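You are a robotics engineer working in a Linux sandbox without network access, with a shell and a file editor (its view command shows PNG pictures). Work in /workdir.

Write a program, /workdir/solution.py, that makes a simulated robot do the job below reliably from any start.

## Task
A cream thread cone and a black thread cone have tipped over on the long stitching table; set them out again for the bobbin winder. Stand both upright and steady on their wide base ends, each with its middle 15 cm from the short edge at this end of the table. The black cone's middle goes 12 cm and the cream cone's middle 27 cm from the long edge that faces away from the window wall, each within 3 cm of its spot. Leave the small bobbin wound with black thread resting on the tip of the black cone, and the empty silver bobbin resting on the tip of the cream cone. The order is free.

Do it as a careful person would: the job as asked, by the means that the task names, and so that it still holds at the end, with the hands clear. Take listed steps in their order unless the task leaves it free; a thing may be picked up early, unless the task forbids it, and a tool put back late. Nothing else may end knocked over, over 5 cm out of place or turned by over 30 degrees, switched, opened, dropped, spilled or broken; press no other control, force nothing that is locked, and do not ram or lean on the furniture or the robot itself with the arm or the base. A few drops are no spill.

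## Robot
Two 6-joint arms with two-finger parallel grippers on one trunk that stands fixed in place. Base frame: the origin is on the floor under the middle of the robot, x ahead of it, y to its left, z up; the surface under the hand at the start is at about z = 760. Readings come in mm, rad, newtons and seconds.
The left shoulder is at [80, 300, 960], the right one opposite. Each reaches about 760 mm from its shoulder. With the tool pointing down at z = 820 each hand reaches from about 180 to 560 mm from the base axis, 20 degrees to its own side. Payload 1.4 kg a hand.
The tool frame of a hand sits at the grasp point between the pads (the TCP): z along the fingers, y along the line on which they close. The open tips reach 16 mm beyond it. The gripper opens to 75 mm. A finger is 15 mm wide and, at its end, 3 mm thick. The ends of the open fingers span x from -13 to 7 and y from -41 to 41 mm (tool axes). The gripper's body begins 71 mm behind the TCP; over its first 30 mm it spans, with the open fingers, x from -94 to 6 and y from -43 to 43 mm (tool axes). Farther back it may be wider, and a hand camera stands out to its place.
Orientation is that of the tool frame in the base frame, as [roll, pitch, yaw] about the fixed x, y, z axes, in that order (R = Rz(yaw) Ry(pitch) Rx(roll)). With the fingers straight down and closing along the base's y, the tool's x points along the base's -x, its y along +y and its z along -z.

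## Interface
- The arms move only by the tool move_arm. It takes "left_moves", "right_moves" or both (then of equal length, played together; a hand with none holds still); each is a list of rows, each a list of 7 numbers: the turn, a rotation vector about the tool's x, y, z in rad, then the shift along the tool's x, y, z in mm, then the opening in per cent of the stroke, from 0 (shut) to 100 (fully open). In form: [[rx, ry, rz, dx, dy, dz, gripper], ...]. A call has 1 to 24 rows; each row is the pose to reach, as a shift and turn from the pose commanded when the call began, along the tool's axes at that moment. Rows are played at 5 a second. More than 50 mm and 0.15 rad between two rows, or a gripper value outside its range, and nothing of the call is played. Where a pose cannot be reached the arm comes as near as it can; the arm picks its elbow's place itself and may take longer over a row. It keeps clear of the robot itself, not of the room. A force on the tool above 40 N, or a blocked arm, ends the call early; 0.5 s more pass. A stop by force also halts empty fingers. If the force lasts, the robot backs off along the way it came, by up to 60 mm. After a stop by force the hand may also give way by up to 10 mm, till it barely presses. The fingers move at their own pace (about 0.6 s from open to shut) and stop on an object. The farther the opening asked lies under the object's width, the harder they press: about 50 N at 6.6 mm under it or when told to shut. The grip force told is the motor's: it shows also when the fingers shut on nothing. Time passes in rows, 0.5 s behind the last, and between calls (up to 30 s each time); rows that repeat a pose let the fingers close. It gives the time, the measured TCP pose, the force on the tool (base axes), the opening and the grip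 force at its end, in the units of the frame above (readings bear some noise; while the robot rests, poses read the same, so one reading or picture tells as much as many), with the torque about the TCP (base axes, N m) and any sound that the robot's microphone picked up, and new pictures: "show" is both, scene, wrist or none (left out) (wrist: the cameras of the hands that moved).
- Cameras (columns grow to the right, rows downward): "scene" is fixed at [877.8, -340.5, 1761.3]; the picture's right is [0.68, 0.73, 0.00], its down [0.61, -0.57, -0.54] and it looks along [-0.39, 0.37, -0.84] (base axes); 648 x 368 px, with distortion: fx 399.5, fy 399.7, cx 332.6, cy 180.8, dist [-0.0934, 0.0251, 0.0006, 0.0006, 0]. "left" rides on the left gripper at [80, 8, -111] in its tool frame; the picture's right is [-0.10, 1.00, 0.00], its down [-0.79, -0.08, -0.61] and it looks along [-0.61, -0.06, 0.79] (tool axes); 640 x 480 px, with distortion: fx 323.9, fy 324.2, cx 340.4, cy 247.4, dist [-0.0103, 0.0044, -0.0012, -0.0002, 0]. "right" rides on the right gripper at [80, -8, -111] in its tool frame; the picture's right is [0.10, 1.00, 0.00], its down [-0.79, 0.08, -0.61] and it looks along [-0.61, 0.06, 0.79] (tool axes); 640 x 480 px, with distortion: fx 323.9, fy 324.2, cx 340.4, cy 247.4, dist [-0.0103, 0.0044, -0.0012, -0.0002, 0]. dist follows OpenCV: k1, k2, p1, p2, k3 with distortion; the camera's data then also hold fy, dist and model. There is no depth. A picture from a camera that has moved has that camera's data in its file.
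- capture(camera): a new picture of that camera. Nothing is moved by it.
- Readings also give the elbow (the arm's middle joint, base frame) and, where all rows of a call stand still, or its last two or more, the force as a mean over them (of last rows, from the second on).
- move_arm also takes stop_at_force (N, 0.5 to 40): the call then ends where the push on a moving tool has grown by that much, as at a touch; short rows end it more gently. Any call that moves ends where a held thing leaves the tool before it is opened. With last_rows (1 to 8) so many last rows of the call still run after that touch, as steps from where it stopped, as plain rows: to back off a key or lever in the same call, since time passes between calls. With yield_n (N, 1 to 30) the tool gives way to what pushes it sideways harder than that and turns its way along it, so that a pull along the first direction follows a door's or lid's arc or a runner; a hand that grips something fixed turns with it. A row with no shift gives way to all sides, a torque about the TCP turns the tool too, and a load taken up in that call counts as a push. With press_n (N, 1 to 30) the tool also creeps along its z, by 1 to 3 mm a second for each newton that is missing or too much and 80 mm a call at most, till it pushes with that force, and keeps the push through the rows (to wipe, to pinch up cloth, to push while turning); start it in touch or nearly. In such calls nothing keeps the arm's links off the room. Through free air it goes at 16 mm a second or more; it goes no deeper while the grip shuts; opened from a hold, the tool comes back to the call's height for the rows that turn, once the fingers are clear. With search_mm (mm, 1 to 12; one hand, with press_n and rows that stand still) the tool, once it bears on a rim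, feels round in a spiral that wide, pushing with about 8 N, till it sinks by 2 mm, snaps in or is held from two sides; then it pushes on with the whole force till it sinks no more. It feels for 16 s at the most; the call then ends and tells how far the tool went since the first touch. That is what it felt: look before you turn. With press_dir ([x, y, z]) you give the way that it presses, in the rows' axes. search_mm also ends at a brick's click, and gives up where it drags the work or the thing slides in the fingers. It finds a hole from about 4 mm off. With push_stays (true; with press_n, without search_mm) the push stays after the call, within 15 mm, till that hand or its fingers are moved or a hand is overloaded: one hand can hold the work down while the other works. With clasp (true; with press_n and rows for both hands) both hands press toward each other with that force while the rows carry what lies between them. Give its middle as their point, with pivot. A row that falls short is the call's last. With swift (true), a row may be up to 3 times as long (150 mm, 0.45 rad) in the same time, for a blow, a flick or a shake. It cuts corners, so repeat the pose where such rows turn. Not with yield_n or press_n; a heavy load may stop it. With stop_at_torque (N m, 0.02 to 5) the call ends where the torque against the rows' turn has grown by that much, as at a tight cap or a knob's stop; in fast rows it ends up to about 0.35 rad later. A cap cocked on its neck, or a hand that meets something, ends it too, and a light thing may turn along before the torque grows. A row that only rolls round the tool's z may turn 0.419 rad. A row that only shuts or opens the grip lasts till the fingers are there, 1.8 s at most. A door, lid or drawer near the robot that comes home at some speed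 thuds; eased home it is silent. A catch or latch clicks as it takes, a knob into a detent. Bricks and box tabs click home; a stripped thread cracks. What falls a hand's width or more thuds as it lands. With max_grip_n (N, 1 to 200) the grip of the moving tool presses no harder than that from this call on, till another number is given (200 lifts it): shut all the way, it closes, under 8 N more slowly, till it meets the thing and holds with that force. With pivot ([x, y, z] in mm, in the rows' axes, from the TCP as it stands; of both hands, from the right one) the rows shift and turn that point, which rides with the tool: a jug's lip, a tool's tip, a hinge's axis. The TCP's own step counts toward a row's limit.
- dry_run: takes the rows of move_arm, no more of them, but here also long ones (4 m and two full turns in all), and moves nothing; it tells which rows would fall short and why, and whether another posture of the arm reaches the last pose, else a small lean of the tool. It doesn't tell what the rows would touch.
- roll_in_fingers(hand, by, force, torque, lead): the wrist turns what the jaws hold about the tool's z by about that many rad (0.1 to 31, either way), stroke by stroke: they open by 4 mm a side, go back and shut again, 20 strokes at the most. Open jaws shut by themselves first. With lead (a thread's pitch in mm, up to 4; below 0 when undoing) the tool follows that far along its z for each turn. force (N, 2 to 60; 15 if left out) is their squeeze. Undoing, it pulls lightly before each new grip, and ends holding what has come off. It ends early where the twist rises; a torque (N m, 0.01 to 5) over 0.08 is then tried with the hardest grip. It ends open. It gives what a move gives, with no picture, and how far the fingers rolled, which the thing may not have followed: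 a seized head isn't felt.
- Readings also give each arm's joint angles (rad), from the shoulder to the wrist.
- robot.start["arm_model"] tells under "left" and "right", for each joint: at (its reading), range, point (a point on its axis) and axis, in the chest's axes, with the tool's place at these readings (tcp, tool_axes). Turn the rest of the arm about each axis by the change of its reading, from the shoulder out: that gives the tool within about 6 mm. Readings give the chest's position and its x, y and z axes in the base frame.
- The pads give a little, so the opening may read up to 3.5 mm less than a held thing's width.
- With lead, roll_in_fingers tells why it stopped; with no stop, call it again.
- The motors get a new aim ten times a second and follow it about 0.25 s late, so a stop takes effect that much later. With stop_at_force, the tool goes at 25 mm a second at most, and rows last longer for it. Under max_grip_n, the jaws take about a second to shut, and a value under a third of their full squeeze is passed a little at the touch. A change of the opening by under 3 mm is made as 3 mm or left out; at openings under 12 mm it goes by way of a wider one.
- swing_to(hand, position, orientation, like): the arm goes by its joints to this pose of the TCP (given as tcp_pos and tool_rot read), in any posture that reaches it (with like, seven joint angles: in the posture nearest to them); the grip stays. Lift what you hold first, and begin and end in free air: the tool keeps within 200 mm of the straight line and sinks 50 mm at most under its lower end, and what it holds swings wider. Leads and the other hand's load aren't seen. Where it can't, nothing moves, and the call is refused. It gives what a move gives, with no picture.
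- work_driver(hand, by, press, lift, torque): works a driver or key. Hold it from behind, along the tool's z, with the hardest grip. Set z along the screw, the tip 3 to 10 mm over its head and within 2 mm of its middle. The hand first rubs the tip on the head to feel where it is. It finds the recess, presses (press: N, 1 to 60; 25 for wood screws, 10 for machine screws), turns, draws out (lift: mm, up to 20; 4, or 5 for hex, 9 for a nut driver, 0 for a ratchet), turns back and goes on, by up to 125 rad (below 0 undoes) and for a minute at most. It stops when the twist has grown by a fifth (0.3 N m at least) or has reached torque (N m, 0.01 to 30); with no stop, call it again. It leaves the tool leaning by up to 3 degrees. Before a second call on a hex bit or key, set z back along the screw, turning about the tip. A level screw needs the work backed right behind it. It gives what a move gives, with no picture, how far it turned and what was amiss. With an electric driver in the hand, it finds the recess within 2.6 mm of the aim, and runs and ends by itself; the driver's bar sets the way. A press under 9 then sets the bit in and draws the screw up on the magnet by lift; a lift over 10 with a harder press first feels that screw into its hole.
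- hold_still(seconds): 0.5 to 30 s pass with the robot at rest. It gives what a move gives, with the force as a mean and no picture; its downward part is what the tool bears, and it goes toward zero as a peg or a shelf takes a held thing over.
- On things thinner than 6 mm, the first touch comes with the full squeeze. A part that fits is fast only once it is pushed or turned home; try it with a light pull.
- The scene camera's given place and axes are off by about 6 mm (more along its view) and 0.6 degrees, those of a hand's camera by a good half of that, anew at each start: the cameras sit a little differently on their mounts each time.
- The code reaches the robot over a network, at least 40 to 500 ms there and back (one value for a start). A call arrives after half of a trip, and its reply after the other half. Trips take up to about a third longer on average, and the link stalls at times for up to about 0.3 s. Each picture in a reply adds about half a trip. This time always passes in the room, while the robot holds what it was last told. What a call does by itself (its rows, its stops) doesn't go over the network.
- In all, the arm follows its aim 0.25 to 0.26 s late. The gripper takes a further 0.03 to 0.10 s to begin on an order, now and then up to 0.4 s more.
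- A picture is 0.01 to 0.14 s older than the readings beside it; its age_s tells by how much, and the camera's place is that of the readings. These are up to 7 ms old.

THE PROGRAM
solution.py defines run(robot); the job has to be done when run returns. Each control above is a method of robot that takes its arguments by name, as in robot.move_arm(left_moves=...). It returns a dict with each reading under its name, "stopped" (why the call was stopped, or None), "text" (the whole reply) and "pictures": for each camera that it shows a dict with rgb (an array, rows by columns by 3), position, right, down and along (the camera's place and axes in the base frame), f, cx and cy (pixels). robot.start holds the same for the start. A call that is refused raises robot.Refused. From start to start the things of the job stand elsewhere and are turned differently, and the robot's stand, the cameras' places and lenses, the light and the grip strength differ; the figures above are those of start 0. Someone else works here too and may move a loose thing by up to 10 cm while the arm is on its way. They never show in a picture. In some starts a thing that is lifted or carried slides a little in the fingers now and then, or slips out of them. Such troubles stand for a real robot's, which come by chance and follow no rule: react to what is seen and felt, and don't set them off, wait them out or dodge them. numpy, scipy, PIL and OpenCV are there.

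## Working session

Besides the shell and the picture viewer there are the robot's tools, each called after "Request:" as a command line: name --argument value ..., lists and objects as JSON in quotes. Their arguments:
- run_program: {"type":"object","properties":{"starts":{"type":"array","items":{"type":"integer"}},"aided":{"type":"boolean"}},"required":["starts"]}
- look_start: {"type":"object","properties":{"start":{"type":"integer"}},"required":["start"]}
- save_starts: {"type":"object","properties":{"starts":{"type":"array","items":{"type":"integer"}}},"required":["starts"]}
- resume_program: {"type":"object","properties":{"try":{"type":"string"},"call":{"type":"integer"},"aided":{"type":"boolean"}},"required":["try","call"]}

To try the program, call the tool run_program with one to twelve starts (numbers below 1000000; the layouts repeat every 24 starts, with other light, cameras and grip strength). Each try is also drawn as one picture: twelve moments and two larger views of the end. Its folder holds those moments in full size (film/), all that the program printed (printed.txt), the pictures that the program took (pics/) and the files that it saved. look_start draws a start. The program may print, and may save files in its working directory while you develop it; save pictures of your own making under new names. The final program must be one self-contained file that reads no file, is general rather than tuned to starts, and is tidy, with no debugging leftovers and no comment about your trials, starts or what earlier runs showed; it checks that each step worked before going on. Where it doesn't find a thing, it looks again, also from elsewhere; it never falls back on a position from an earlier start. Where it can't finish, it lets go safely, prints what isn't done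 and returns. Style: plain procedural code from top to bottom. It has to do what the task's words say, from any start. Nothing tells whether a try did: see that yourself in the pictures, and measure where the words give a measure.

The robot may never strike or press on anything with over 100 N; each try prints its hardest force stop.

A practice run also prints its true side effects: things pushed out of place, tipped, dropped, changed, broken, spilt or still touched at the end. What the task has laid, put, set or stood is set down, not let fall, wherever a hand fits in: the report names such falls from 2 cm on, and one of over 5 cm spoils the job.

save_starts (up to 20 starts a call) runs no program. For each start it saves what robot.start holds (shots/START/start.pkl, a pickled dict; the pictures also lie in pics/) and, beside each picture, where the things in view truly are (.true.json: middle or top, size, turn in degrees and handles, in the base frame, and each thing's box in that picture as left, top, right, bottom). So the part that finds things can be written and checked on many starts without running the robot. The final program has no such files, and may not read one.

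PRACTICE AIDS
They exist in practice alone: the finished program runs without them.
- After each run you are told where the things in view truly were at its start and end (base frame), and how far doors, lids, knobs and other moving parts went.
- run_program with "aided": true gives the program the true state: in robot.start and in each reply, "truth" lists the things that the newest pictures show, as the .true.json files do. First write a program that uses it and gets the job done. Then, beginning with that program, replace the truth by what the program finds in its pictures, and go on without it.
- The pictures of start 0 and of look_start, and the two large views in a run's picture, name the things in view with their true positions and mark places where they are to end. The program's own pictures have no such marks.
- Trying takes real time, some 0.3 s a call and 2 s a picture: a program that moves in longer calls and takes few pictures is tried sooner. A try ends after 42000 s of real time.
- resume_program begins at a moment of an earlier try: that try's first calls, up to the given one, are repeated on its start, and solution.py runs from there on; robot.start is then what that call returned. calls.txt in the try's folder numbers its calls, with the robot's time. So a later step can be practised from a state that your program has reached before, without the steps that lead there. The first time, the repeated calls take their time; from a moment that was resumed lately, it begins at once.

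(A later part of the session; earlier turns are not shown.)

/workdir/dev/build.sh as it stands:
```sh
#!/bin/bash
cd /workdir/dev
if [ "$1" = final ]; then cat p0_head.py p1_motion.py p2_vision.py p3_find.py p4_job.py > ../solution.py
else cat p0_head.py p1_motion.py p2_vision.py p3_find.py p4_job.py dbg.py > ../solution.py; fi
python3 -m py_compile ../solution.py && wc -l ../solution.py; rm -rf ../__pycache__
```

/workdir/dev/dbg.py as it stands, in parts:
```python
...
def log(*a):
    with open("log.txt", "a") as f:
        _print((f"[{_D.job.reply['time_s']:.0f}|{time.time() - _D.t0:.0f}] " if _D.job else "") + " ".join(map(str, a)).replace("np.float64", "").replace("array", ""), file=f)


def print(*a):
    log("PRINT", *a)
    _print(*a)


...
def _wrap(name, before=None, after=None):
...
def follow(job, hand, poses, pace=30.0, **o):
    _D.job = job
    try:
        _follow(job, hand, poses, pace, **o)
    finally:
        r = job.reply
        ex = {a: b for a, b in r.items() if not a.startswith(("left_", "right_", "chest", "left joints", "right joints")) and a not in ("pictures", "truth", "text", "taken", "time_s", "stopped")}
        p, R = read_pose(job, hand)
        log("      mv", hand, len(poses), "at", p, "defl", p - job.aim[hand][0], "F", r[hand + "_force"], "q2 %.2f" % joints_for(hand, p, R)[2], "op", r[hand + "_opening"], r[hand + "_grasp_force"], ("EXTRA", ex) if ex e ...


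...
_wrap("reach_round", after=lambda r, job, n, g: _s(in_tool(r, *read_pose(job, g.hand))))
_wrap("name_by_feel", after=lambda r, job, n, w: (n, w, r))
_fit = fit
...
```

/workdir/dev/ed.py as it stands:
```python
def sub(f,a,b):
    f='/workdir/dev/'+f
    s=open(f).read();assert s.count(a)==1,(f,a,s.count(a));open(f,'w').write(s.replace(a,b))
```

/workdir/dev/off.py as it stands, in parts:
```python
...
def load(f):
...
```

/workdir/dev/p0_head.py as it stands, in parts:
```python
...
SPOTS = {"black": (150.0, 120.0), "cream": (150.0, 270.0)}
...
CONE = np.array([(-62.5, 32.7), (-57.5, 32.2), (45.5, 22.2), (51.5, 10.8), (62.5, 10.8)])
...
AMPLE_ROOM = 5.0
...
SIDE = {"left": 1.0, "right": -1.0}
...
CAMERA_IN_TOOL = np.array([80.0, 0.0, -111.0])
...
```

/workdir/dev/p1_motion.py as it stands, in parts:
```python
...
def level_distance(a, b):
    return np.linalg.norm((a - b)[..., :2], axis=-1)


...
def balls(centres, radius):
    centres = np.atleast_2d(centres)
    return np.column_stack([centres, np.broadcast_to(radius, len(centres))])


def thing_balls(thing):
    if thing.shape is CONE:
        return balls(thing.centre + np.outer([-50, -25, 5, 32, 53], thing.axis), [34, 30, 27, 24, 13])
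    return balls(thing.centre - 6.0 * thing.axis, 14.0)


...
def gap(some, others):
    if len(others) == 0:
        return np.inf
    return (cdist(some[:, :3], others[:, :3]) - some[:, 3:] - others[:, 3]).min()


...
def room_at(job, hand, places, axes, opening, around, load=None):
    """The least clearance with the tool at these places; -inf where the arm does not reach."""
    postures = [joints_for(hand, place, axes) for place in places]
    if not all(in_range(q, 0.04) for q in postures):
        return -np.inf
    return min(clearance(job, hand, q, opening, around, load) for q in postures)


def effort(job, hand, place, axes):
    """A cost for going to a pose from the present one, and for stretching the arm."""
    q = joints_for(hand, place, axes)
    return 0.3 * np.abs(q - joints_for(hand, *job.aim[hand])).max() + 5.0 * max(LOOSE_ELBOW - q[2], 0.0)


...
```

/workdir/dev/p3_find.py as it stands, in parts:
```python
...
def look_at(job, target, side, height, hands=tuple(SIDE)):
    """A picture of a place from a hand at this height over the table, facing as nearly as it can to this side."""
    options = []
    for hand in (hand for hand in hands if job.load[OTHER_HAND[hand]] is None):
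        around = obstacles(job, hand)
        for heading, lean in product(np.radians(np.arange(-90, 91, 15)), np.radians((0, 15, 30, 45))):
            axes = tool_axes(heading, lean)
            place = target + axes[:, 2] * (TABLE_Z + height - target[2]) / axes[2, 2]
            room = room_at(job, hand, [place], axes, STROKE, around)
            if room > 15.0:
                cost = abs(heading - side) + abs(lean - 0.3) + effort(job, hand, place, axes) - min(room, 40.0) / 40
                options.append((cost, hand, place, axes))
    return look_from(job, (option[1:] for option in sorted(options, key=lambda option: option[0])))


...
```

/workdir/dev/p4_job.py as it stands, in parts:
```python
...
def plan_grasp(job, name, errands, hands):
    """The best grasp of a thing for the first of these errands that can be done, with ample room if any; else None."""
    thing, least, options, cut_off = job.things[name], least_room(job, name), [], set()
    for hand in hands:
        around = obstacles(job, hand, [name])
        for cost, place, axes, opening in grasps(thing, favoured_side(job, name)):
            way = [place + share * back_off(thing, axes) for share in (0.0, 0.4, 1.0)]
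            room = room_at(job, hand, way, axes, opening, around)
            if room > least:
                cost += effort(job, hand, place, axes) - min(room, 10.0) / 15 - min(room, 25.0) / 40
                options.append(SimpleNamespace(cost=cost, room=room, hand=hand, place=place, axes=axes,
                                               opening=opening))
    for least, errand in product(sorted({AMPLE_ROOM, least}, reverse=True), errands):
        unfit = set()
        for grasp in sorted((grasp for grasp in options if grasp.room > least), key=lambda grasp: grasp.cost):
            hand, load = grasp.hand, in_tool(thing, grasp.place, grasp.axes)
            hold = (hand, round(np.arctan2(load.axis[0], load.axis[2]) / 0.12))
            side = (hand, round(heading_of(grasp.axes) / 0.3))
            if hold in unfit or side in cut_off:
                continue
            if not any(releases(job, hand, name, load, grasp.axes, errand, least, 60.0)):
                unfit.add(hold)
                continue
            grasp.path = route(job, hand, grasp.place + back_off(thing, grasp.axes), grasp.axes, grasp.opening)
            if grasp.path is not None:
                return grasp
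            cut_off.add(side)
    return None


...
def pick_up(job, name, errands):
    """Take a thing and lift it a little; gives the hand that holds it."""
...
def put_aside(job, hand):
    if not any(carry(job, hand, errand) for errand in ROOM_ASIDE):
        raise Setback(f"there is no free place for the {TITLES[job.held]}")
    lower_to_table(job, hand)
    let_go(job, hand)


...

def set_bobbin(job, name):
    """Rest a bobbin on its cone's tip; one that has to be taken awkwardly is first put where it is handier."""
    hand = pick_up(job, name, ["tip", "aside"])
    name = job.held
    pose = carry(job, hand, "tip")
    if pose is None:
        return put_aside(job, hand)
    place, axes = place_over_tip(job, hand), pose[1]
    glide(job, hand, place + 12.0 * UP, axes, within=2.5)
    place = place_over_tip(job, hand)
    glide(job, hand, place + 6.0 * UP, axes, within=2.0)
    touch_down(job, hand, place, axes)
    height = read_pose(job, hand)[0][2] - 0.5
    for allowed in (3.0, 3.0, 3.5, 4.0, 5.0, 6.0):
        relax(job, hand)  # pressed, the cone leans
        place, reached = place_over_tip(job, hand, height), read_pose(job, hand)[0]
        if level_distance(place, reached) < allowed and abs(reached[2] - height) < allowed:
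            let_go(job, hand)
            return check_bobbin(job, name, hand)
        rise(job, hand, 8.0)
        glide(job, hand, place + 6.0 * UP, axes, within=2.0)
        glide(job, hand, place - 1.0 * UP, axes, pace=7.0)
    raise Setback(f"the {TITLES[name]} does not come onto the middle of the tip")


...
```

Request:
run_program --starts '[456,457,458,459,460,461,462,463,464,465,466,467]'

```text
start 456: the program ran to its end; ended at 400 s after 262 calls; force stops 0; side effects: none; picture: runs/037_start456/film.png
truly, at the start (base frame, mm): thread cone middle [633.0, -50.0, 787.0], turned -90.0 degrees; thread cone middle [634.0, 65.0, 787.0], turned -90.0 degrees; empty bobbin middle [517.0, -350.0, 766.0], turned -13.0 degrees; bobbin middle [395.0, -58.0, 765.0], turned 120.0 degrees
truly, at the end (base frame, mm): thread cone middle [395.0, -133.0, 822.0], turned -139.0 degrees; thread cone middle [416.0, 29.0, 822.0], turned -13.0 degrees; empty bobbin middle [394.0, -130.0, 891.0], turned -85.0 degrees; bobbin middle [415.0, 29.0, 890.0], turned 75.0 degrees
Setback: the wound bobbin is not where it was.

start 457: the program ran to its end; ended at 505 s after 264 calls; force stops 0; side effects: none; picture: runs/037_start457/film.png
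truly, at the start (base frame, mm): thread cone middle [633.0, 0.0, 787.0], turned -90.0 degrees; thread cone middle [634.0, 115.0, 787.0], turned -90.0 degrees; empty bobbin middle [658.0, -236.0, 766.0], turned -26.0 degrees; bobbin middle [583.0, 73.0, 765.0], turned 96.0 degrees
truly, at the end (base frame, mm): thread cone middle [404.0, -70.0, 822.0], turned -137.0 degrees; third stitching row table top top [2450.0, -100.0, 760.0], turned -180.0 degrees; thread cone middle [410.0, 74.0, 822.0], turned -19.0 degrees; empty bobbin middle [406.0, -71.0, 891.0], turned -7.0 degrees; bobbin middle [411.0, 71.0, 890.0], turned 70.0 degrees
Setback: the right arm stopped: stopped in row 9 (right hand): the held thing left the tool; the commanded pose is now the measured one.
Setback: the right arm touches something.

start 458: the program ran to its end; ended at 431 s after 280 calls; force stops 0; side effects: none; picture: runs/037_start458/film.png
truly, at the start (base frame, mm): thread cone middle [633.0, -50.0, 787.0], turned -90.0 degrees; thread cone middle [634.0, 65.0, 787.0], turned -90.0 degrees; empty bobbin middle [290.0, -307.0, 766.0], turned -96.0 degrees; bobbin middle [330.0, -45.0, 765.0], turned -3.0 degrees; thread cone middle [657.0, -290.0, 822.0], turned 29.0 degrees; thread cone middle [737.0, -290.0, 822.0], turned 12.0 degrees
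truly, at the end (base frame, mm): thread cone middle [396.0, -124.0, 822.0], turned -112.0 degrees; thread cone middle [395.0, 29.0, 822.0], turned -17.0 degrees; empty bobbin middle [398.0, -123.0, 891.0], turned -126.0 degrees; bobbin middle [392.0, 29.0, 890.0], turned 6.0 degrees; thread cone middle [657.0, -290.0, 822.0], turned 29.0 degrees
Setback: the cream cone is not where it was.
Setback: the cream cone stands 19 mm off its spot.

start 459: the program ran to its end; ended at 320 s after 242 calls; force stops 0; side effects: none; picture: runs/037_start459/film.png
truly, at the start (base frame, mm): thread cone middle [633.0, -50.0, 787.0], turned -90.0 degrees; thread cone middle [634.0, 65.0, 787.0], turned -90.0 degrees; empty bobbin middle [519.0, -267.0, 766.0], turned -122.0 degrees; bobbin middle [280.0, 125.0, 765.0], turned -97.0 degrees; thread cone middle [744.0, -290.0, 822.0], turned 29.0 degrees; thread cone middle [824.0, -290.0, 822.0], turned 12.0 degrees
truly, at the end (base frame, mm): thread cone middle [396.0, -117.0, 822.0], turned -129.0 degrees; thread cone middle [397.0, 24.0, 822.0], turned -77.0 degrees; empty bobbin middle [397.0, -116.0, 891.0], turned -127.0 degrees; bobbin middle [397.0, 24.0, 890.0], turned -154.0 degrees
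Setback: the black cone stands 38 mm off its spot.

start 460: the program ran to its end; ended at 546 s after 333 calls; force stops 0; side effects: none; picture: runs/037_start460/film.png
truly, at the start (base frame, mm): thread cone middle [633.0, -50.0, 787.0], turned -90.0 degrees; thread cone middle [634.0, 65.0, 787.0], turned -90.0 degrees; empty bobbin middle [629.0, -115.0, 766.0], turned -167.0 degrees; bobbin middle [607.0, 28.0, 765.0], turned -9.0 degrees
truly, at the end (base frame, mm): thread cone middle [389.0, -117.0, 822.0], turned -127.0 degrees; thread cone middle [401.0, 31.0, 822.0], turned -73.0 degrees; empty bobbin middle [392.0, -116.0, 891.0], turned -161.0 degrees; bobbin middle [401.0, 31.0, 890.0], turned -103.0 degrees
Setback: the left arm stopped: stopped in row 8 (left hand): the held thing left the tool; the commanded pose is now the measured one.
Setback: the wound bobbin is not where it was.

start 461: the program ran to its end; ended at 965 s after 628 calls; force stops 0; side effects: empty bobbin was dropped, not set down; picture: runs/037_start461/film.png
truly, at the start (base frame, mm): thread cone middle [633.0, -50.0, 787.0], turned -90.0 degrees; thread cone middle [629.0, 69.0, 787.0], turned -91.0 degrees; empty bobbin middle [672.0, -270.0, 766.0], turned -121.0 degrees; bobbin middle [398.0, -40.0, 765.0], turned -146.0 degrees
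truly, at the end (base frame, mm): thread cone middle [403.0, -121.0, 822.0], turned 97.0 degrees; thread cone middle [394.0, 23.0, 822.0], turned -66.0 degrees; empty bobbin middle [451.0, -130.0, 766.0], turned -101.0 degrees; bobbin middle [397.0, 25.0, 890.0], turned -171.0 degrees
Setback: the black cone stands 25 mm off its spot.
Setback: the right arm stopped: stopped in row 6 (right hand): the held thing left the tool; the commanded pose is now the measured one.
Setback: the cream cone stands 19 mm off its spot.
Setback: the fingers do not get round the empty bobbin.
Setback: the right arm stopped: stopped in row 11 (right hand): the held thing left the tool; the commanded pose is now the measured one.
Setback: the empty bobbin is not where it was.
Setback: the empty bobbin is not where it was.
Setback: the empty bobbin is not where it was.
Setback: the empty bobbin is not where it was.
Setback: the empty bobbin is not where it was.
Setback: the empty bobbin is not where it was.
Not done: the empty bobbin is not in its place.

start 462: the program ran to its end; ended at 507 s after 274 calls; force stops 0; side effects: none; picture: runs/037_start462/film.png
truly, at the start (base frame, mm): thread cone middle [633.0, -100.0, 787.0], turned -90.0 degrees; thread cone middle [634.0, 15.0, 787.0], turned -90.0 degrees; empty bobbin middle [579.0, -157.0, 766.0], turned 174.0 degrees; bobbin middle [404.0, -97.0, 765.0], turned -66.0 degrees; thread cone middle [817.0, -340.0, 822.0], turned 29.0 degrees
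truly, at the end (base frame, mm): thread cone middle [402.0, -161.0, 822.0], turned -135.0 degrees; thread cone middle [402.0, -24.0, 822.0], turned -18.0 degrees; empty bobbin middle [407.0, -160.0, 891.0], turned -170.0 degrees; bobbin middle [402.0, -23.0, 890.0], turned -79.0 degrees
Setback: the right arm stopped: stopped in row 6 (right hand): the held thing left the tool; the commanded pose is now the measured one.

start 463: the program ran to its end; ended at 496 s after 289 calls; force stops 0; side effects: none; picture: runs/037_start463/film.png
truly, at the start (base frame, mm): thread cone middle [633.0, -50.0, 787.0], turned -90.0 degrees; thread cone middle [634.0, 65.0, 787.0], turned -90.0 degrees; empty bobbin middle [477.0, -228.0, 766.0], turned 137.0 degrees; bobbin middle [423.0, 106.0, 765.0], turned -146.0 degrees; thread cone middle [703.0, -290.0, 822.0], turned 29.0 degrees; thread cone middle [783.0, -290.0, 822.0], turned 12.0 degrees
truly, at the end (base frame, mm): thread cone middle [394.0, -122.0, 822.0], turned -135.0 degrees; thread cone middle [397.0, 29.0, 822.0], turned -15.0 degrees; empty bobbin middle [398.0, -121.0, 891.0], turned 121.0 degrees; bobbin middle [397.0, 30.0, 890.0], turned -159.0 degrees
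Setback: the right arm stopped: stopped in row 9 (right hand): the held thing left the tool; the commanded pose is now the measured one.
Setback: the wound bobbin is not where it was.

start 464: the program ran to its end; ended at 417 s after 256 calls; force stops 0; side effects: none; picture: runs/037_start464/film.png
truly, at the start (base frame, mm): thread cone middle [633.0, 0.0, 787.0], turned -90.0 degrees; thread cone middle [634.0, 115.0, 787.0], turned -90.0 degrees; empty bobbin middle [406.0, -239.0, 766.0], turned 70.0 degrees; bobbin middle [319.0, -9.0, 765.0], turned 68.0 degrees; thread cone middle [670.0, -240.0, 822.0], turned 29.0 degrees; thread cone middle [750.0, -240.0, 822.0], turned 12.0 degrees
truly, at the end (base frame, mm): thread cone middle [393.0, -69.0, 822.0], turned 76.0 degrees; thread cone middle [400.0, 71.0, 822.0], turned -56.0 degrees; empty bobbin middle [393.0, -69.0, 891.0], turned 86.0 degrees; bobbin middle [403.0, 72.0, 890.0], turned 68.0 degrees; thread cone middle [670.0, -240.0, 822.0], turned 29.0 degrees
Setback: the black cone stands 21 mm off its spot.

start 465: the program ran to its end; ended at 485 s after 304 calls; force stops 0; side effects: none; picture: runs/037_start465/film.png
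truly, at the start (base frame, mm): thread cone middle [621.0, -9.0, 786.0], turned 124.0 degrees; thread cone middle [634.0, 67.0, 786.0], turned -90.0 degrees; empty bobbin middle [682.0, -76.0, 766.0], turned -52.0 degrees; bobbin middle [531.0, -12.0, 765.0], turned -51.0 degrees
truly, at the end (base frame, mm): thread cone middle [390.0, -126.0, 822.0], turned -37.0 degrees; thread cone middle [403.0, 32.0, 822.0], turned -22.0 degrees; empty bobbin middle [390.0, -127.0, 891.0], turned -44.0 degrees; bobbin middle [405.0, 33.0, 890.0], turned -68.0 degrees
Setback: the empty bobbin is not where it was.

start 466: the program ran to its end; ended at 271 s after 199 calls; force stops 0; side effects: none; picture: runs/037_start466/film.png
truly, at the start (base frame, mm): thread cone middle [683.0, 0.0, 787.0], turned -90.0 degrees; thread cone middle [684.0, 115.0, 787.0], turned -90.0 degrees; empty bobbin middle [623.0, -82.0, 766.0], turned -25.0 degrees; bobbin middle [514.0, 167.0, 765.0], turned 100.0 degrees
truly, at the end (base frame, mm): thread cone middle [454.0, -73.0, 822.0], turned -96.0 degrees; thread cone middle [442.0, 73.0, 822.0], turned -12.0 degrees; empty bobbin middle [454.0, -73.0, 891.0], turned -52.0 degrees; bobbin middle [446.0, 72.0, 890.0], turned 92.0 degrees

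start 467: the program ran to its end; ended at 381 s after 237 calls; force stops 0; side effects: none; picture: runs/037_start467/film.png
truly, at the start (base frame, mm): thread cone middle [633.0, -100.0, 787.0], turned -90.0 degrees; thread cone middle [634.0, 15.0, 787.0], turned -90.0 degrees; empty bobbin middle [478.0, -255.0, 766.0], turned 98.0 degrees; bobbin middle [273.0, 70.0, 765.0], turned -109.0 degrees
truly, at the end (base frame, mm): thread cone middle [391.0, -180.0, 822.0], turned -139.0 degrees; thread cone middle [401.0, -23.0, 822.0], turned -22.0 degrees; empty bobbin middle [394.0, -180.0, 891.0], turned 82.0 degrees; bobbin middle [400.0, -20.0, 890.0], turned -179.0 degrees
```

```bash
cd /workdir/runs/037_start461; ls; ls pics | wc -l; ls pics | tail -150 | grep png | tr '\n' ' '; cat printed.txt; sed -n 1,12p calls.txt | cut -c1-200
```

```text
calls.txt
film
film.png
pics
printed.txt
solution.py
692
559_right.png 561_right.png 562_right.png 564_right.png 565_right.png 567_right.png 568_right.png 571_right.png 572_right.png 574_right.png 575_right.png 577_right.png 578_right.png 581_right.png 582_right.png 584_right.png 585_right.png 587_right.png 588_right.png 590_right.png 591_right.png 593_right.png 594_right.png 596_right.png 597_right.png 599_right.png 600_right.png 602_right.png 603_right.png 606_right.png 607_right.png 610_right.png 611_right.png 613_right.png 614_right.png 616_right.png 617_right.png 619_right.png 620_right.png 622_right.png 623_right.png 625_right.png 626_right.png 628_right.png 629_right.png 631_right.png 632_right.png 634_right.png 635_right.png 638_right.png 639_right.png 641_right.png 642_right.png 644_right.png 645_right.png 648_right.png 649_right.png 651_right.png 652_right.png 654_right.png 655_right.png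 657_right.png 658_right.png 660_right.png 661_right.png 663_right.png 664_right.png 666_right.png 667_right.png 669_right.png 670_right.png 673_right.png 674_right.png 676_right.png 677_right.png Setback: the black cone stands 25 mm off its spot.
Setback: the right arm stopped: stopped in row 6 (right hand): the held thing left the tool; the commanded pose is now the measured one.
Setback: the cream cone stands 19 mm off its spot.
Setback: the fingers do not get round the empty bobbin.
Setback: the right arm stopped: stopped in row 11 (right hand): the held thing left the tool; the commanded pose is now the measured one.
Setback: the empty bobbin is not where it was.
Setback: the empty bobbin is not where it was.
Setback: the empty bobbin is not where it was.
Setback: the empty bobbin is not where it was.
Setback: the empty bobbin is not where it was.
Setback: the empty bobbin is not where it was.
Not done: the empty bobbin is not in its place.
1 3.2 s move_arm
2 6.4 s move_arm
3 6.5 s capture
4 11.1 s move_arm
5 11.2 s capture
6 11.3 s capture
7 20.5 s move_arm
8 20.6 s capture
9 20.8 s capture
10 27.6 s move_arm
11 27.7 s capture
12 27.9 s capture
```

View /workdir/runs/037_start461/film.png

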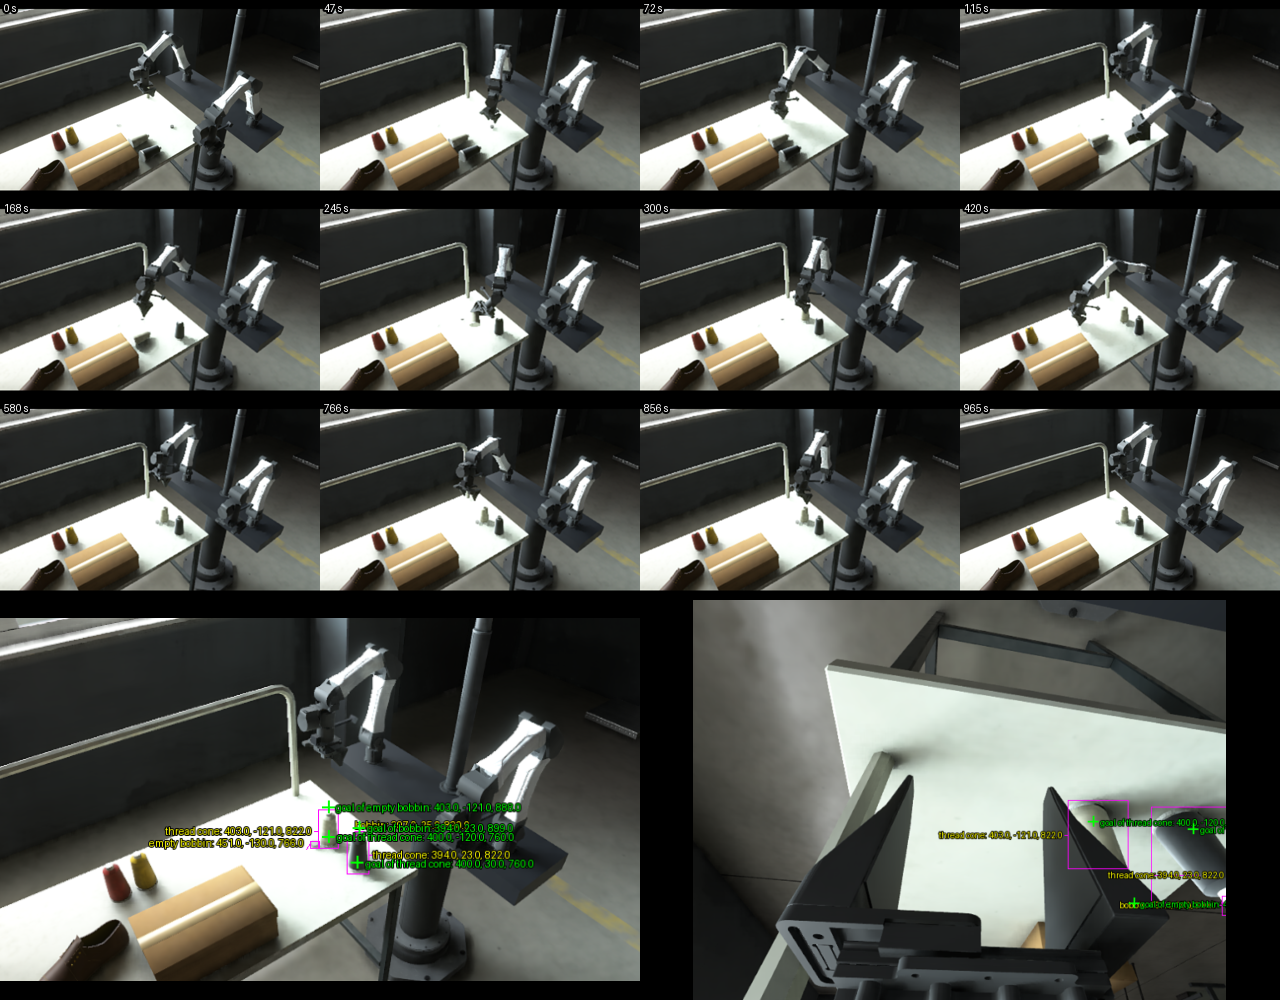

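```bash
cd /workdir/runs/037_start461; awk '$2>400' calls.txt | awk '{printf "%s:%s:%s ", $1,$2,substr($4,1,3)}' | fold -w 200; echo; ls pics | grep png | tr '\n' ' ' | sed 's/.png//g; s/right/r/g; s/left/l/g; s/scene/S/g' | fold -w 200; cat pics/559_right.json; cat /workdir/dev/mont.py; cat /workdir/dev/off.py
```

```text
277:400.2:mov 278:401.1:mov 279:401.2:cap 280:401.3:cap 281:404.0:mov 282:405.2:mov 283:407.2:mov 284:408.2:mov 285:408.2:cap 286:408.4:cap 287:410.9:mov 288:413.2:mov 289:414.0:mov 290:414.1:cap 291:
414.3:cap 292:416.7:mov 293:417.7:mov 294:419.7:mov 295:420.5:mov 296:421.3:mov 297:421.4:cap 298:421.6:cap 299:424.1:mov 300:424.9:mov 301:425.7:mov 302:427.9:mov 303:428.7:mov 304:428.8:cap 305:429.
0:cap 306:432.7:mov 307:436.2:mov 308:439.6:mov 309:439.7:cap 310:439.9:cap 311:443.7:mov 312:443.8:cap 313:443.9:cap 314:448.2:mov 315:448.3:cap 316:448.5:cap 317:450.8:mov 318:450.9:cap 319:451.1:ca
p 320:454.1:mov 321:454.2:cap 322:454.4:cap 323:460.7:mov 324:460.8:cap 325:461.0:cap 326:468.8:mov 327:468.9:cap 328:469.1:cap 329:471.4:mov 330:472.1:mov 331:472.2:cap 332:472.4:cap 333:474.9:mov 33
4:475.7:mov 335:475.8:cap 336:475.9:cap 337:478.4:mov 338:479.2:mov 339:480.2:mov 340:482.5:mov 341:483.3:mov 342:484.3:mov 343:484.4:cap 344:484.5:cap 345:486.8:mov 346:487.6:mov 347:488.4:mov 348:48
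9.6:mov 349:490.4:mov 350:492.6:mov 351:493.4:mov 352:493.5:cap 353:493.6:cap 354:496.3:mov 355:497.3:mov 356:499.3:mov 357:500.2:mov 358:501.2:mov 359:502.0:mov 360:502.1:cap 361:502.2:cap 362:504.9:
mov 363:505.9:mov 364:508.3:mov 365:509.3:mov 366:509.4:cap 367:509.6:cap 368:510.8:mov 369:513.4:mov 370:515.2:mov 371:515.3:cap 372:515.5:cap 373:519.4:mov 374:523.1:mov 375:523.9:swi 376:527.6:mov 
377:527.6:cap 378:527.8:cap 379:531.9:mov 380:532.0:cap 381:532.2:cap 382:536.2:mov 383:536.2:cap 384:536.4:cap 385:538.8:mov 386:538.9:cap 387:539.0:cap 388:542.1:mov 389:542.2:cap 390:542.4:cap 391:
546.6:mov 392:546.7:cap 393:546.9:cap 394:551.1:mov 395:551.1:cap 396:551.3:cap 397:560.8:mov 398:560.9:cap 399:561.1:cap 400:567.1:mov 401:567.2:cap 402:567.4:cap 403:575.5:mov 404:575.6:cap 405:575.
8:cap 406:580.1:mov 407:580.2:cap 408:580.4:cap 409:588.7:mov 410:588.8:cap 411:589.0:cap 412:591.7:mov 413:594.9:mov 414:595.0:cap 415:595.1:cap 416:599.1:mov 417:599.2:cap 418:599.4:cap 419:603.3:mo
v 420:603.4:cap 421:603.7:cap 422:606.0:mov 423:606.1:cap 424:606.3:cap 425:609.2:mov 426:609.3:cap 427:609.5:cap 428:613.4:mov 429:613.5:cap 430:613.6:cap 431:617.3:mov 432:617.4:cap 433:617.6:cap 43
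4:627.2:mov 435:627.3:cap 436:627.4:cap 437:633.8:mov 438:633.9:cap 439:634.0:cap 440:642.2:mov 441:642.3:cap 442:642.5:cap 443:646.8:mov 444:646.9:cap 445:647.1:cap 446:656.0:mov 447:656.0:cap 448:65
6.2:cap 449:658.7:mov 450:661.9:mov 451:662.0:cap 452:662.1:cap 453:666.4:mov 454:666.5:cap 455:666.6:cap 456:670.9:mov 457:671.0:cap 458:671.1:cap 459:673.5:mov 460:673.6:cap 461:673.7:cap 462:676.7:
mov 463:676.8:cap 464:677.0:cap 465:681.2:mov 466:681.3:cap 467:681.4:cap 468:685.5:mov 469:685.6:cap 470:685.7:cap 471:695.2:mov 472:695.3:cap 473:695.4:cap 474:701.3:mov 475:701.4:cap 476:701.5:cap 
477:709.5:mov 478:709.6:cap 479:709.7:cap 480:714.0:mov 481:714.1:cap 482:714.3:cap 483:722.9:mov 484:723.0:cap 485:723.1:cap 486:725.7:mov 487:729.0:mov 488:729.0:cap 489:729.2:cap 490:733.1:mov 491:
733.2:cap 492:733.4:cap 493:737.3:mov 494:737.4:cap 495:737.6:cap 496:739.9:mov 497:740.0:cap 498:740.2:cap 499:743.1:mov 500:743.2:cap 501:743.4:cap 502:747.6:mov 503:747.7:cap 504:747.8:cap 505:751.
2:mov 506:751.3:cap 507:751.4:cap 508:760.1:mov 509:760.2:cap 510:760.4:cap 511:766.1:mov 512:766.1:cap 513:766.3:cap 514:774.0:mov 515:774.1:cap 516:774.2:cap 517:778.5:mov 518:778.6:cap 519:778.7:ca
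p 520:786.9:mov 521:786.9:cap 522:787.1:cap 523:793.0:mov 524:796.8:mov 525:796.9:cap 526:797.0:cap 527:801.0:mov 528:801.1:cap 529:801.2:cap 530:805.4:mov 531:805.5:cap 532:805.6:cap 533:808.0:mov 53
4:808.1:cap 535:808.2:cap 536:811.2:mov 537:811.3:cap 538:811.4:cap 539:815.3:mov 540:815.4:cap 541:815.5:cap 542:819.0:mov 543:819.1:cap 544:819.3:cap 545:828.6:mov 546:828.7:cap 547:828.9:cap 548:83
4.8:mov 549:834.9:cap 550:835.0:cap 551:843.0:mov 552:843.1:cap 553:843.3:cap 554:847.6:mov 555:847.7:cap 556:847.8:cap 557:856.0:mov 558:856.1:cap 559:856.3:cap 560:858.5:mov 561:861.7:mov 562:861.8:
cap 563:862.0:cap 564:866.1:mov 565:866.2:cap 566:866.3:cap 567:870.7:mov 568:870.8:cap 569:870.9:cap 570:873.3:mov 571:873.4:cap 572:873.5:cap 573:876.5:mov 574:876.6:cap 575:876.8:cap 576:880.6:mov 
577:880.8:cap 578:880.9:cap 579:884.4:mov 580:884.5:cap 581:884.6:cap 582:894.2:mov 583:894.3:cap 584:894.5:cap 585:900.3:mov 586:900.4:cap 587:900.5:cap 588:908.0:mov 589:908.0:cap 590:908.2:cap 591:
912.5:mov 592:912.6:cap 593:912.7:cap 594:920.6:mov 595:920.7:cap 596:920.9:cap 597:923.1:mov 598:926.3:mov 599:926.4:cap 600:926.5:cap 601:930.7:mov 602:930.8:cap 603:930.9:cap 604:934.9:mov 605:935.
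0:cap 606:935.2:cap 607:937.6:mov 608:937.7:cap 609:937.9:cap 610:940.9:mov 611:941.0:cap 612:941.1:cap 613:945.4:mov 614:945.5:cap 615:945.7:cap 616:949.8:mov 617:949.9:cap 618:950.0:cap 619:954.4:mo
v 620:954.5:cap 621:954.6:cap 622:957.0:mov 623:957.0:cap 624:957.2:cap 625:960.2:mov 626:960.3:cap 627:960.5:cap 628:964.8:mov 
000_l 000_r 000_S 004_S 006_r 007_r 010_r 011_r 014_r 015_r 018_r 019_r 022_r 023_r 025_r 026_r 030_r 031_r 036_r 037_r 042_r 043_r 045_r 046_r 059_l 060_l 063_l 064_l 066_l 067_l 070_l 071_l 075_l 07
7_l 081_l 082_l 085_S 089_l 090_l 094_r 095_r 098_r 099_r 101_r 102_r 105_r 106_r 108_r 109_r 111_r 112_r 117_r 118_r 124_r 125_r 128_r 129_r 131_r 132_r 134_r 135_r 138_r 139_r 143_r 144_r 146_r 147_
r 154_r 155_r 157_r 158_r 161_r 162_r 164_r 165_r 168_r 169_r 171_r 172_r 174_r 175_r 179_r 180_r 184_r 185_r 188_S 192_r 193_r 197_r 198_r 200_r 201_r 203_r 204_r 206_r 207_r 210_r 211_r 213_r 214_r 
216_r 217_r 219_r 220_r 225_r 226_r 228_r 229_r 235_r 236_r 239_r 240_r 242_r 243_r 245_r 246_r 249_r 250_r 253_r 254_r 258_r 259_r 263_r 264_r 267_r 268_r 269_r 270_r 272_r 273_r 281_r 282_r 284_r 28
6_r 291_r 292_r 298_r 299_r 301_r 302_r 304_r 305_r 309_r 310_r 313_r 314_r 319_r 320_r 324_r 325_r 332_r 333_r 339_r 340_r 344_r 345_r 348_r 349_r 351_r 352_r 354_r 355_r 357_r 358_r 360_r 361_r 364_
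r 365_r 368_r 369_r 372_r 373_r 380_r 381_r 389_r 391_r 398_r 399_r 404_r 405_r 409_r 410_r 416_r 417_r 419_r 420_r 422_r 423_r 425_r 426_r 428_r 429_r 431_r 432_r 435_r 436_r 438_r 439_r 441_r 442_r 
444_r 445_r 448_r 449_r 451_r 452_r 455_r 456_r 458_r 459_r 461_r 462_r 464_r 465_r 467_r 468_r 471_r 472_r 474_r 475_r 477_r 478_r 480_r 481_r 483_r 484_r 487_r 488_r 490_r 491_r 494_r 495_r 497_r 49
8_r 500_r 501_r 503_r 504_r 506_r 507_r 510_r 511_r 513_r 514_r 516_r 517_r 519_r 520_r 522_r 523_r 525_r 526_r 529_r 530_r 533_r 534_r 536_r 537_r 539_r 540_r 542_r 543_r 545_r 546_r 548_r 549_r 551_
r 552_r 554_r 555_r 558_r 559_r 561_r 562_r 564_r 565_r 567_r 568_r 571_r 572_r 574_r 575_r 577_r 578_r 581_r 582_r 584_r 585_r 587_r 588_r 590_r 591_r 593_r 594_r 596_r 597_r 599_r 600_r 602_r 603_r 
606_r 607_r 610_r 611_r 613_r 614_r 616_r 617_r 619_r 620_r 622_r 623_r 625_r 626_r 628_r 629_r 631_r 632_r 634_r 635_r 638_r 639_r 641_r 642_r 644_r 645_r 648_r 649_r 651_r 652_r 654_r 655_r 657_r 65
8_r 660_r 661_r 663_r 664_r 666_r 667_r 669_r 670_r 673_r 674_r 676_r 677_r {"position": [386.5, -185.2, 1067.1], "right": [-0.3457, 0.938, -0.0252], "down": [0.5625, 0.2288, 0.7945], "along": [0.751, 0.2606, -0.6067], "f": 323.9, "cx": 340.4, "cy": 247.4, "fy": 324.2, "dist": [-0.0103, 0.0044, -0.0012, -0.0002, 0], "model": "radial", "age_s": 0.023}import sys,cv2,numpy as np
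def mont(ims,cols,w=None):
    w=w or ims[0].shape[1]
    ims=[cv2.resize(i,(w,int(round(i.shape[0]*w/i.shape[1]))),interpolation=cv2.INTER_AREA if w<i.shape[1] else cv2.INTER_CUBIC) for i in ims]
    h=max(i.shape[0] for i in ims)
    ims=[cv2.copyMakeBorder(i,0,h-i.shape[0],0,0,0) for i in ims]
    while len(ims)%cols: ims.append(ims[0]*0)
    return np.vstack([np.hstack(ims[k:k+cols]) for k in range(0,len(ims),cols)])
if __name__=='__main__':
    # mont.py cols width [crop=x0,y0,x1,y1] files...
    cols,w=int(sys.argv[1]),int(sys.argv[2]);fs=sys.argv[3:];crop=None
    if fs[0].startswith('crop='): crop=list(map(int,fs.pop(0)[5:].split(',')))
    ims=[]
    for f in fs:
        i=cv2.imread(f)
        if crop: i=i[crop[1]:crop[3],crop[0]:crop[2]]
        i=mont([i],1,w)
        cv2.putText(i,f.split('/')[-1][:-4],(5,15),0,0.5,(0,0,255),1);ims.append(i)
    cv2.imwrite('/workdir/pics/m.png',mont(ims,cols))
import sys,glob,pickle,json,time
sys.path.insert(0,'/workdir/dev')
from mont import mont
import os
for _p in ('p0_head','p1_motion','p2_vision','p3_find','p4_job'):
    if os.path.exists(f'/workdir/dev/{_p}.py'): exec(compile(open(f'/workdir/dev/{_p}.py').read(),_p,'exec'))
np.set_printoptions(precision=1,suppress=True,linewidth=220)
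NS=SimpleNamespace
def true_corner(s):
    t=json.load(open(f'/workdir/shots/{s%24}/pics/000_scene.true.json'))['things']
    b=t[1]['centre'];return np.array([250+50*round((b[0]-634)/50),150+50*round((b[1]-65)/50),760.])
MOUNTS={}
def fake(r,s):
    job=NS(reply=r,robot=NS(capture=lambda camera:r),mount_errors=MOUNTS.setdefault(s,{h:[] for h in SIDE}),load={h:None for h in SIDE},scene_shift=np.zeros(3),corner=true_corner(s),table_axes=np.diag([1.,-1,1]),cones={},bobbins=[],clutter=np.zeros((0,4)))
    job.rail=balls(np.vstack([on_table(job,*RAIL_POST,np.arange(0,450,20.0)),on_table(job,np.arange(100,900,20.0),RAIL_POST[1],450)]),25)
    return job
def snapview(f):
    r=pickle.load(open(f,'rb'));job=fake(r,int(f.split('start')[-1].split('/')[0].split('_')[0]))
    return job,look(job,list(r['pictures'])[0]),r.get('truth')
def startview(s,cam='scene'):
    r=pickle.load(open(f'/workdir/shots/{s}/start.pkl','rb'));job=fake(r,s)
    return job,look(job,cam),json.load(open(f'/workdir/shots/{s}/pics/000_scene.true.json'))['things']
def draw(view,things,k=2,crop=None,text=''):
    im=view.rgb[...,::-1].copy()
    e=view.hidden-cv2.erode(view.hidden,np.ones((3,3),np.uint8));im[e>0]=(255,128,0)
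    im=cv2.resize(im,None,fx=k,fy=k,interpolation=cv2.INTER_CUBIC)
    for t,c in zip(things,[(0,0,255),(0,200,0),(255,0,255),(0,200,255)]*5):
        for p in outline_in_picture(view,t)[1]: cv2.circle(im,tuple(np.round(((p+.5)*k-.5)).astype(int).tolist()),1,c,-1)
    if crop is not None:
        im=cv2.getRectSubPix(im,(int(crop[2]*k),int(crop[3]*k)),(float(crop[0]*k),float(crop[1]*k)))
    cv2.putText(im,text,(4,14),0,0.5,(255,0,0),1)
    return im
def save(ims,cols,w=None): cv2.imwrite('/workdir/pics/m.png',mont(ims,cols,w))
def load(f):
    d=pickle.load(open(f,'rb'));job=NS(**d['job']);v=NS(**d['view'])
    if not hasattr(job,'spot_shift'): job.spot_shift=np.zeros(3)
    v.rgb=cv2.imdecode(d['rgb'],1);v.hidden=cv2.imdecode(d['hidden'],0);v.edges=sharp_edges(v.rgb);v.glare=glare_in(v.rgb)
    for t in [*job.things.values(),*[l for l in job.load.values() if l]]:
        if len(t.shape)==len(CONE): t.shape=CONE
    for t in job.things.values():
        if t.shape is not CONE: t.shape=SOME_BOBBIN
    T=[t for t in d['truth'] or [] if 'centre' in t and ('cone' in t['name'] or 'bobbin' in t['name'])]
    return job,v,T
def hand_views(pat='01[123]_*'): return [f for f in sorted(glob.glob(f'/workdir/runs/{pat}/v*.pkl')) if '_scene_' not in f]
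def vf(run,n): return glob.glob(f'/workdir/runs/*{run}/v{n:03d}_*')[0]
def remask(job,v,hand):
    v.hidden[:]=0
    for h in SIDE:
        place,axes=read_pose(job,h);opening=job.reply[h+'_opening']
        if h==hand:
            finger = FINGER_CORNERS + [0, opening / 2, 0]
            for corners in (finger, finger * [1, -1, 1], BODY_CORNERS):
                cv2.fillConvexPoly(v.hidden, cv2.convexHull(np.round(project(v, place + corners @ axes.T)).astype(np.int32)), 1)
        else: cover(v, arm_balls(h, joints_for(h, place, axes), opening))
    v.hidden = cv2.dilate(v.hidden, np.ones((5, 5), np.uint8))
```

```bash
cd /workdir/runs/037_start461/pics; python3 /workdir/dev/mont.py 4 400 $(for n in 623 626 629 632 635 639 642 645 649 652 655 658; do echo ${n}_right.png; done); for n in 623 626 629 632 635 639 642 645 649 652 655 658; do python3 -c "
import json;d=json.load(open('${n}_right.json'));print($n,d['position'],d['along'])"; done
```

```text
623 [102.9, -112.6, 1128.4] [0.799, 0.0565, -0.5988]
626 [219.3, -215.3, 981.8] [0.8723, 0.2926, -0.3918]
629 [198.0, -197.0, 1014.8] [0.7505, 0.2602, -0.6075]
632 [441.9, -208.0, 1036.1] [0.877, 0.29, -0.3832]
635 [387.0, -185.8, 1065.2] [0.7488, 0.2625, -0.6086]
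639 [216.3, -185.5, 1064.9] [0.7509, 0.2622, -0.6062]
642 [191.5, -293.7, 1015.7] [0.7942, 0.0585, -0.6049]
645 [285.5, -118.5, 1009.3] [0.7825, -0.1495, -0.6044]
649 [269.1, -30.5, 1035.5] [0.7506, 0.2622, -0.6065]
652 [266.8, -172.8, 1034.5] [0.7513, 0.2552, -0.6085]
655 [102.1, -19.1, 1110.7] [0.8113, 0.0633, -0.5812]
658 [102.9, -43.4, 1117.6] [0.8037, 0.0545, -0.5925]
```

View /workdir/pics/m.png

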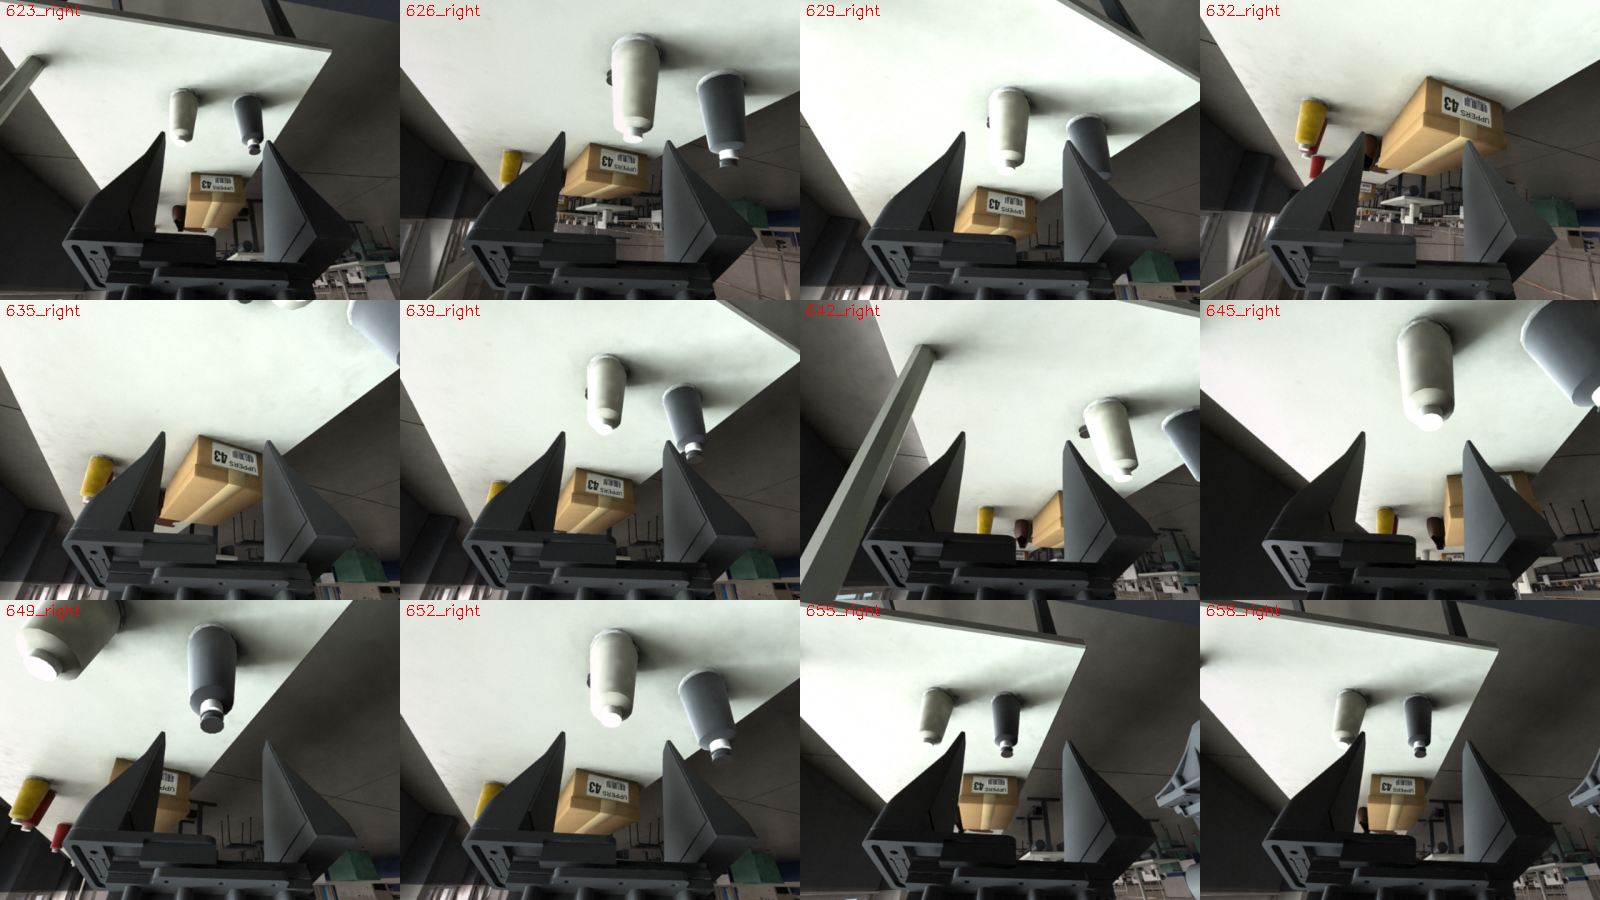

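```bash
cd /workdir/dev && python3 - <<'E'
from ed import sub
sub('p1_motion.py','''def effort(job, hand, place, axes):''','''def free_sight(job, place, axes, target):
    """By how much the line from a hand's camera to this point passes the cones, other than one at the point."""
    line = balls(np.linspace(place + axes @ CAMERA_IN_TOOL, target, 20), 0.0)
    return min((gap(line, thing_balls(thing)) for thing in job.things.values()
                if thing.shape is CONE and level_distance(thing.centre, target) > 25.0), default=np.inf)


def effort(job, hand, place, axes):''')
sub('p3_find.py','''                cost = abs(heading - side) + abs(lean - 0.3) + effort(job, hand, place, axes) - min(room, 40.0) / 40
''','''                cost = abs(heading - side) + abs(lean - 0.3) + effort(job, hand, place, axes) - min(room, 40.0) / 40
                cost -= min(free_sight(job, place, axes, target), 16.0) / 5
''')
sub('p4_job.py','''            room = room_at(job, hand, way, axes, opening, around)
            if room > least:
''','''            room = room_at(job, hand, way, axes, opening, around)
            if room > least and free_sight(job, way[-1], axes, thing.centre) > 6.0:
''')
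sub('p4_job.py','''def set_bobbin(job, name):
    """Rest a bobbin on its cone's tip; one that has to be taken awkwardly is first put where it is handier."""
''','''def cone_in_way(job, name):
    """The standing cone that leaves too little room to take this bobbin; else None."""
    def apart(cone):
        return level_distance(job.things[cone].centre, job.things[name].centre)

    nearest = min(SPOTS.keys() & job.done, key=apart, default=None)
    if nearest is None or apart(nearest) > 95.0:
        return None
    grasp = plan_grasp(job, name, ["tip", "aside"], SIDE) if job.attempts[name] < 4 else None
    return nearest if grasp is None or grasp.room < AMPLE_ROOM else None


def set_bobbin(job, name):
    """Rest a bobbin on its cone's tip; one that has to be taken awkwardly is first put where it is handier."""
    cone = cone_in_way(job, name)
    if cone is not None:
        job.attempts[cone] = 0
        return put_aside(job, pick_up(job, cone, ["aside"]))
''')
sub('dbg.py','''_wrap("name_by_feel"''','''_wrap("cone_in_way", after=lambda r, job, n: r)
_wrap("name_by_feel"''')
sub('dbg.py','''"stopped")}''','''"stopped")}
        if "leant on" in r["text"] or r["stopped"]:
            log("TEXT", r["stopped"], [l for l in r["text"].split("\\n") if "leant" in l])''')
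E
./build.sh
```

```text
1848 ../solution.py
```

Request:
resume_program --try "037_start461" --call 628 --aided true

```text
start 461: the program ran to its end; ended at 1577 s after 340 calls; force stops 0; side effects: none; picture: runs/038_start461/film.png
truly, at the start (base frame, mm): thread cone middle [633.0, -50.0, 787.0], turned -90.0 degrees; thread cone middle [629.0, 69.0, 787.0], turned -91.0 degrees; empty bobbin middle [672.0, -270.0, 766.0], turned -121.0 degrees; bobbin middle [398.0, -40.0, 765.0], turned -146.0 degrees
truly, at the end (base frame, mm): thread cone middle [402.0, -130.0, 822.0], turned 66.0 degrees; thread cone middle [394.0, 23.0, 822.0], turned -66.0 degrees; empty bobbin middle [404.0, -130.0, 891.0], turned -133.0 degrees; bobbin middle [397.0, 25.0, 890.0], turned -171.0 degrees
Setback: the wound bobbin is nowhere to be seen.
Not done: the wound bobbin is not in its place.
```

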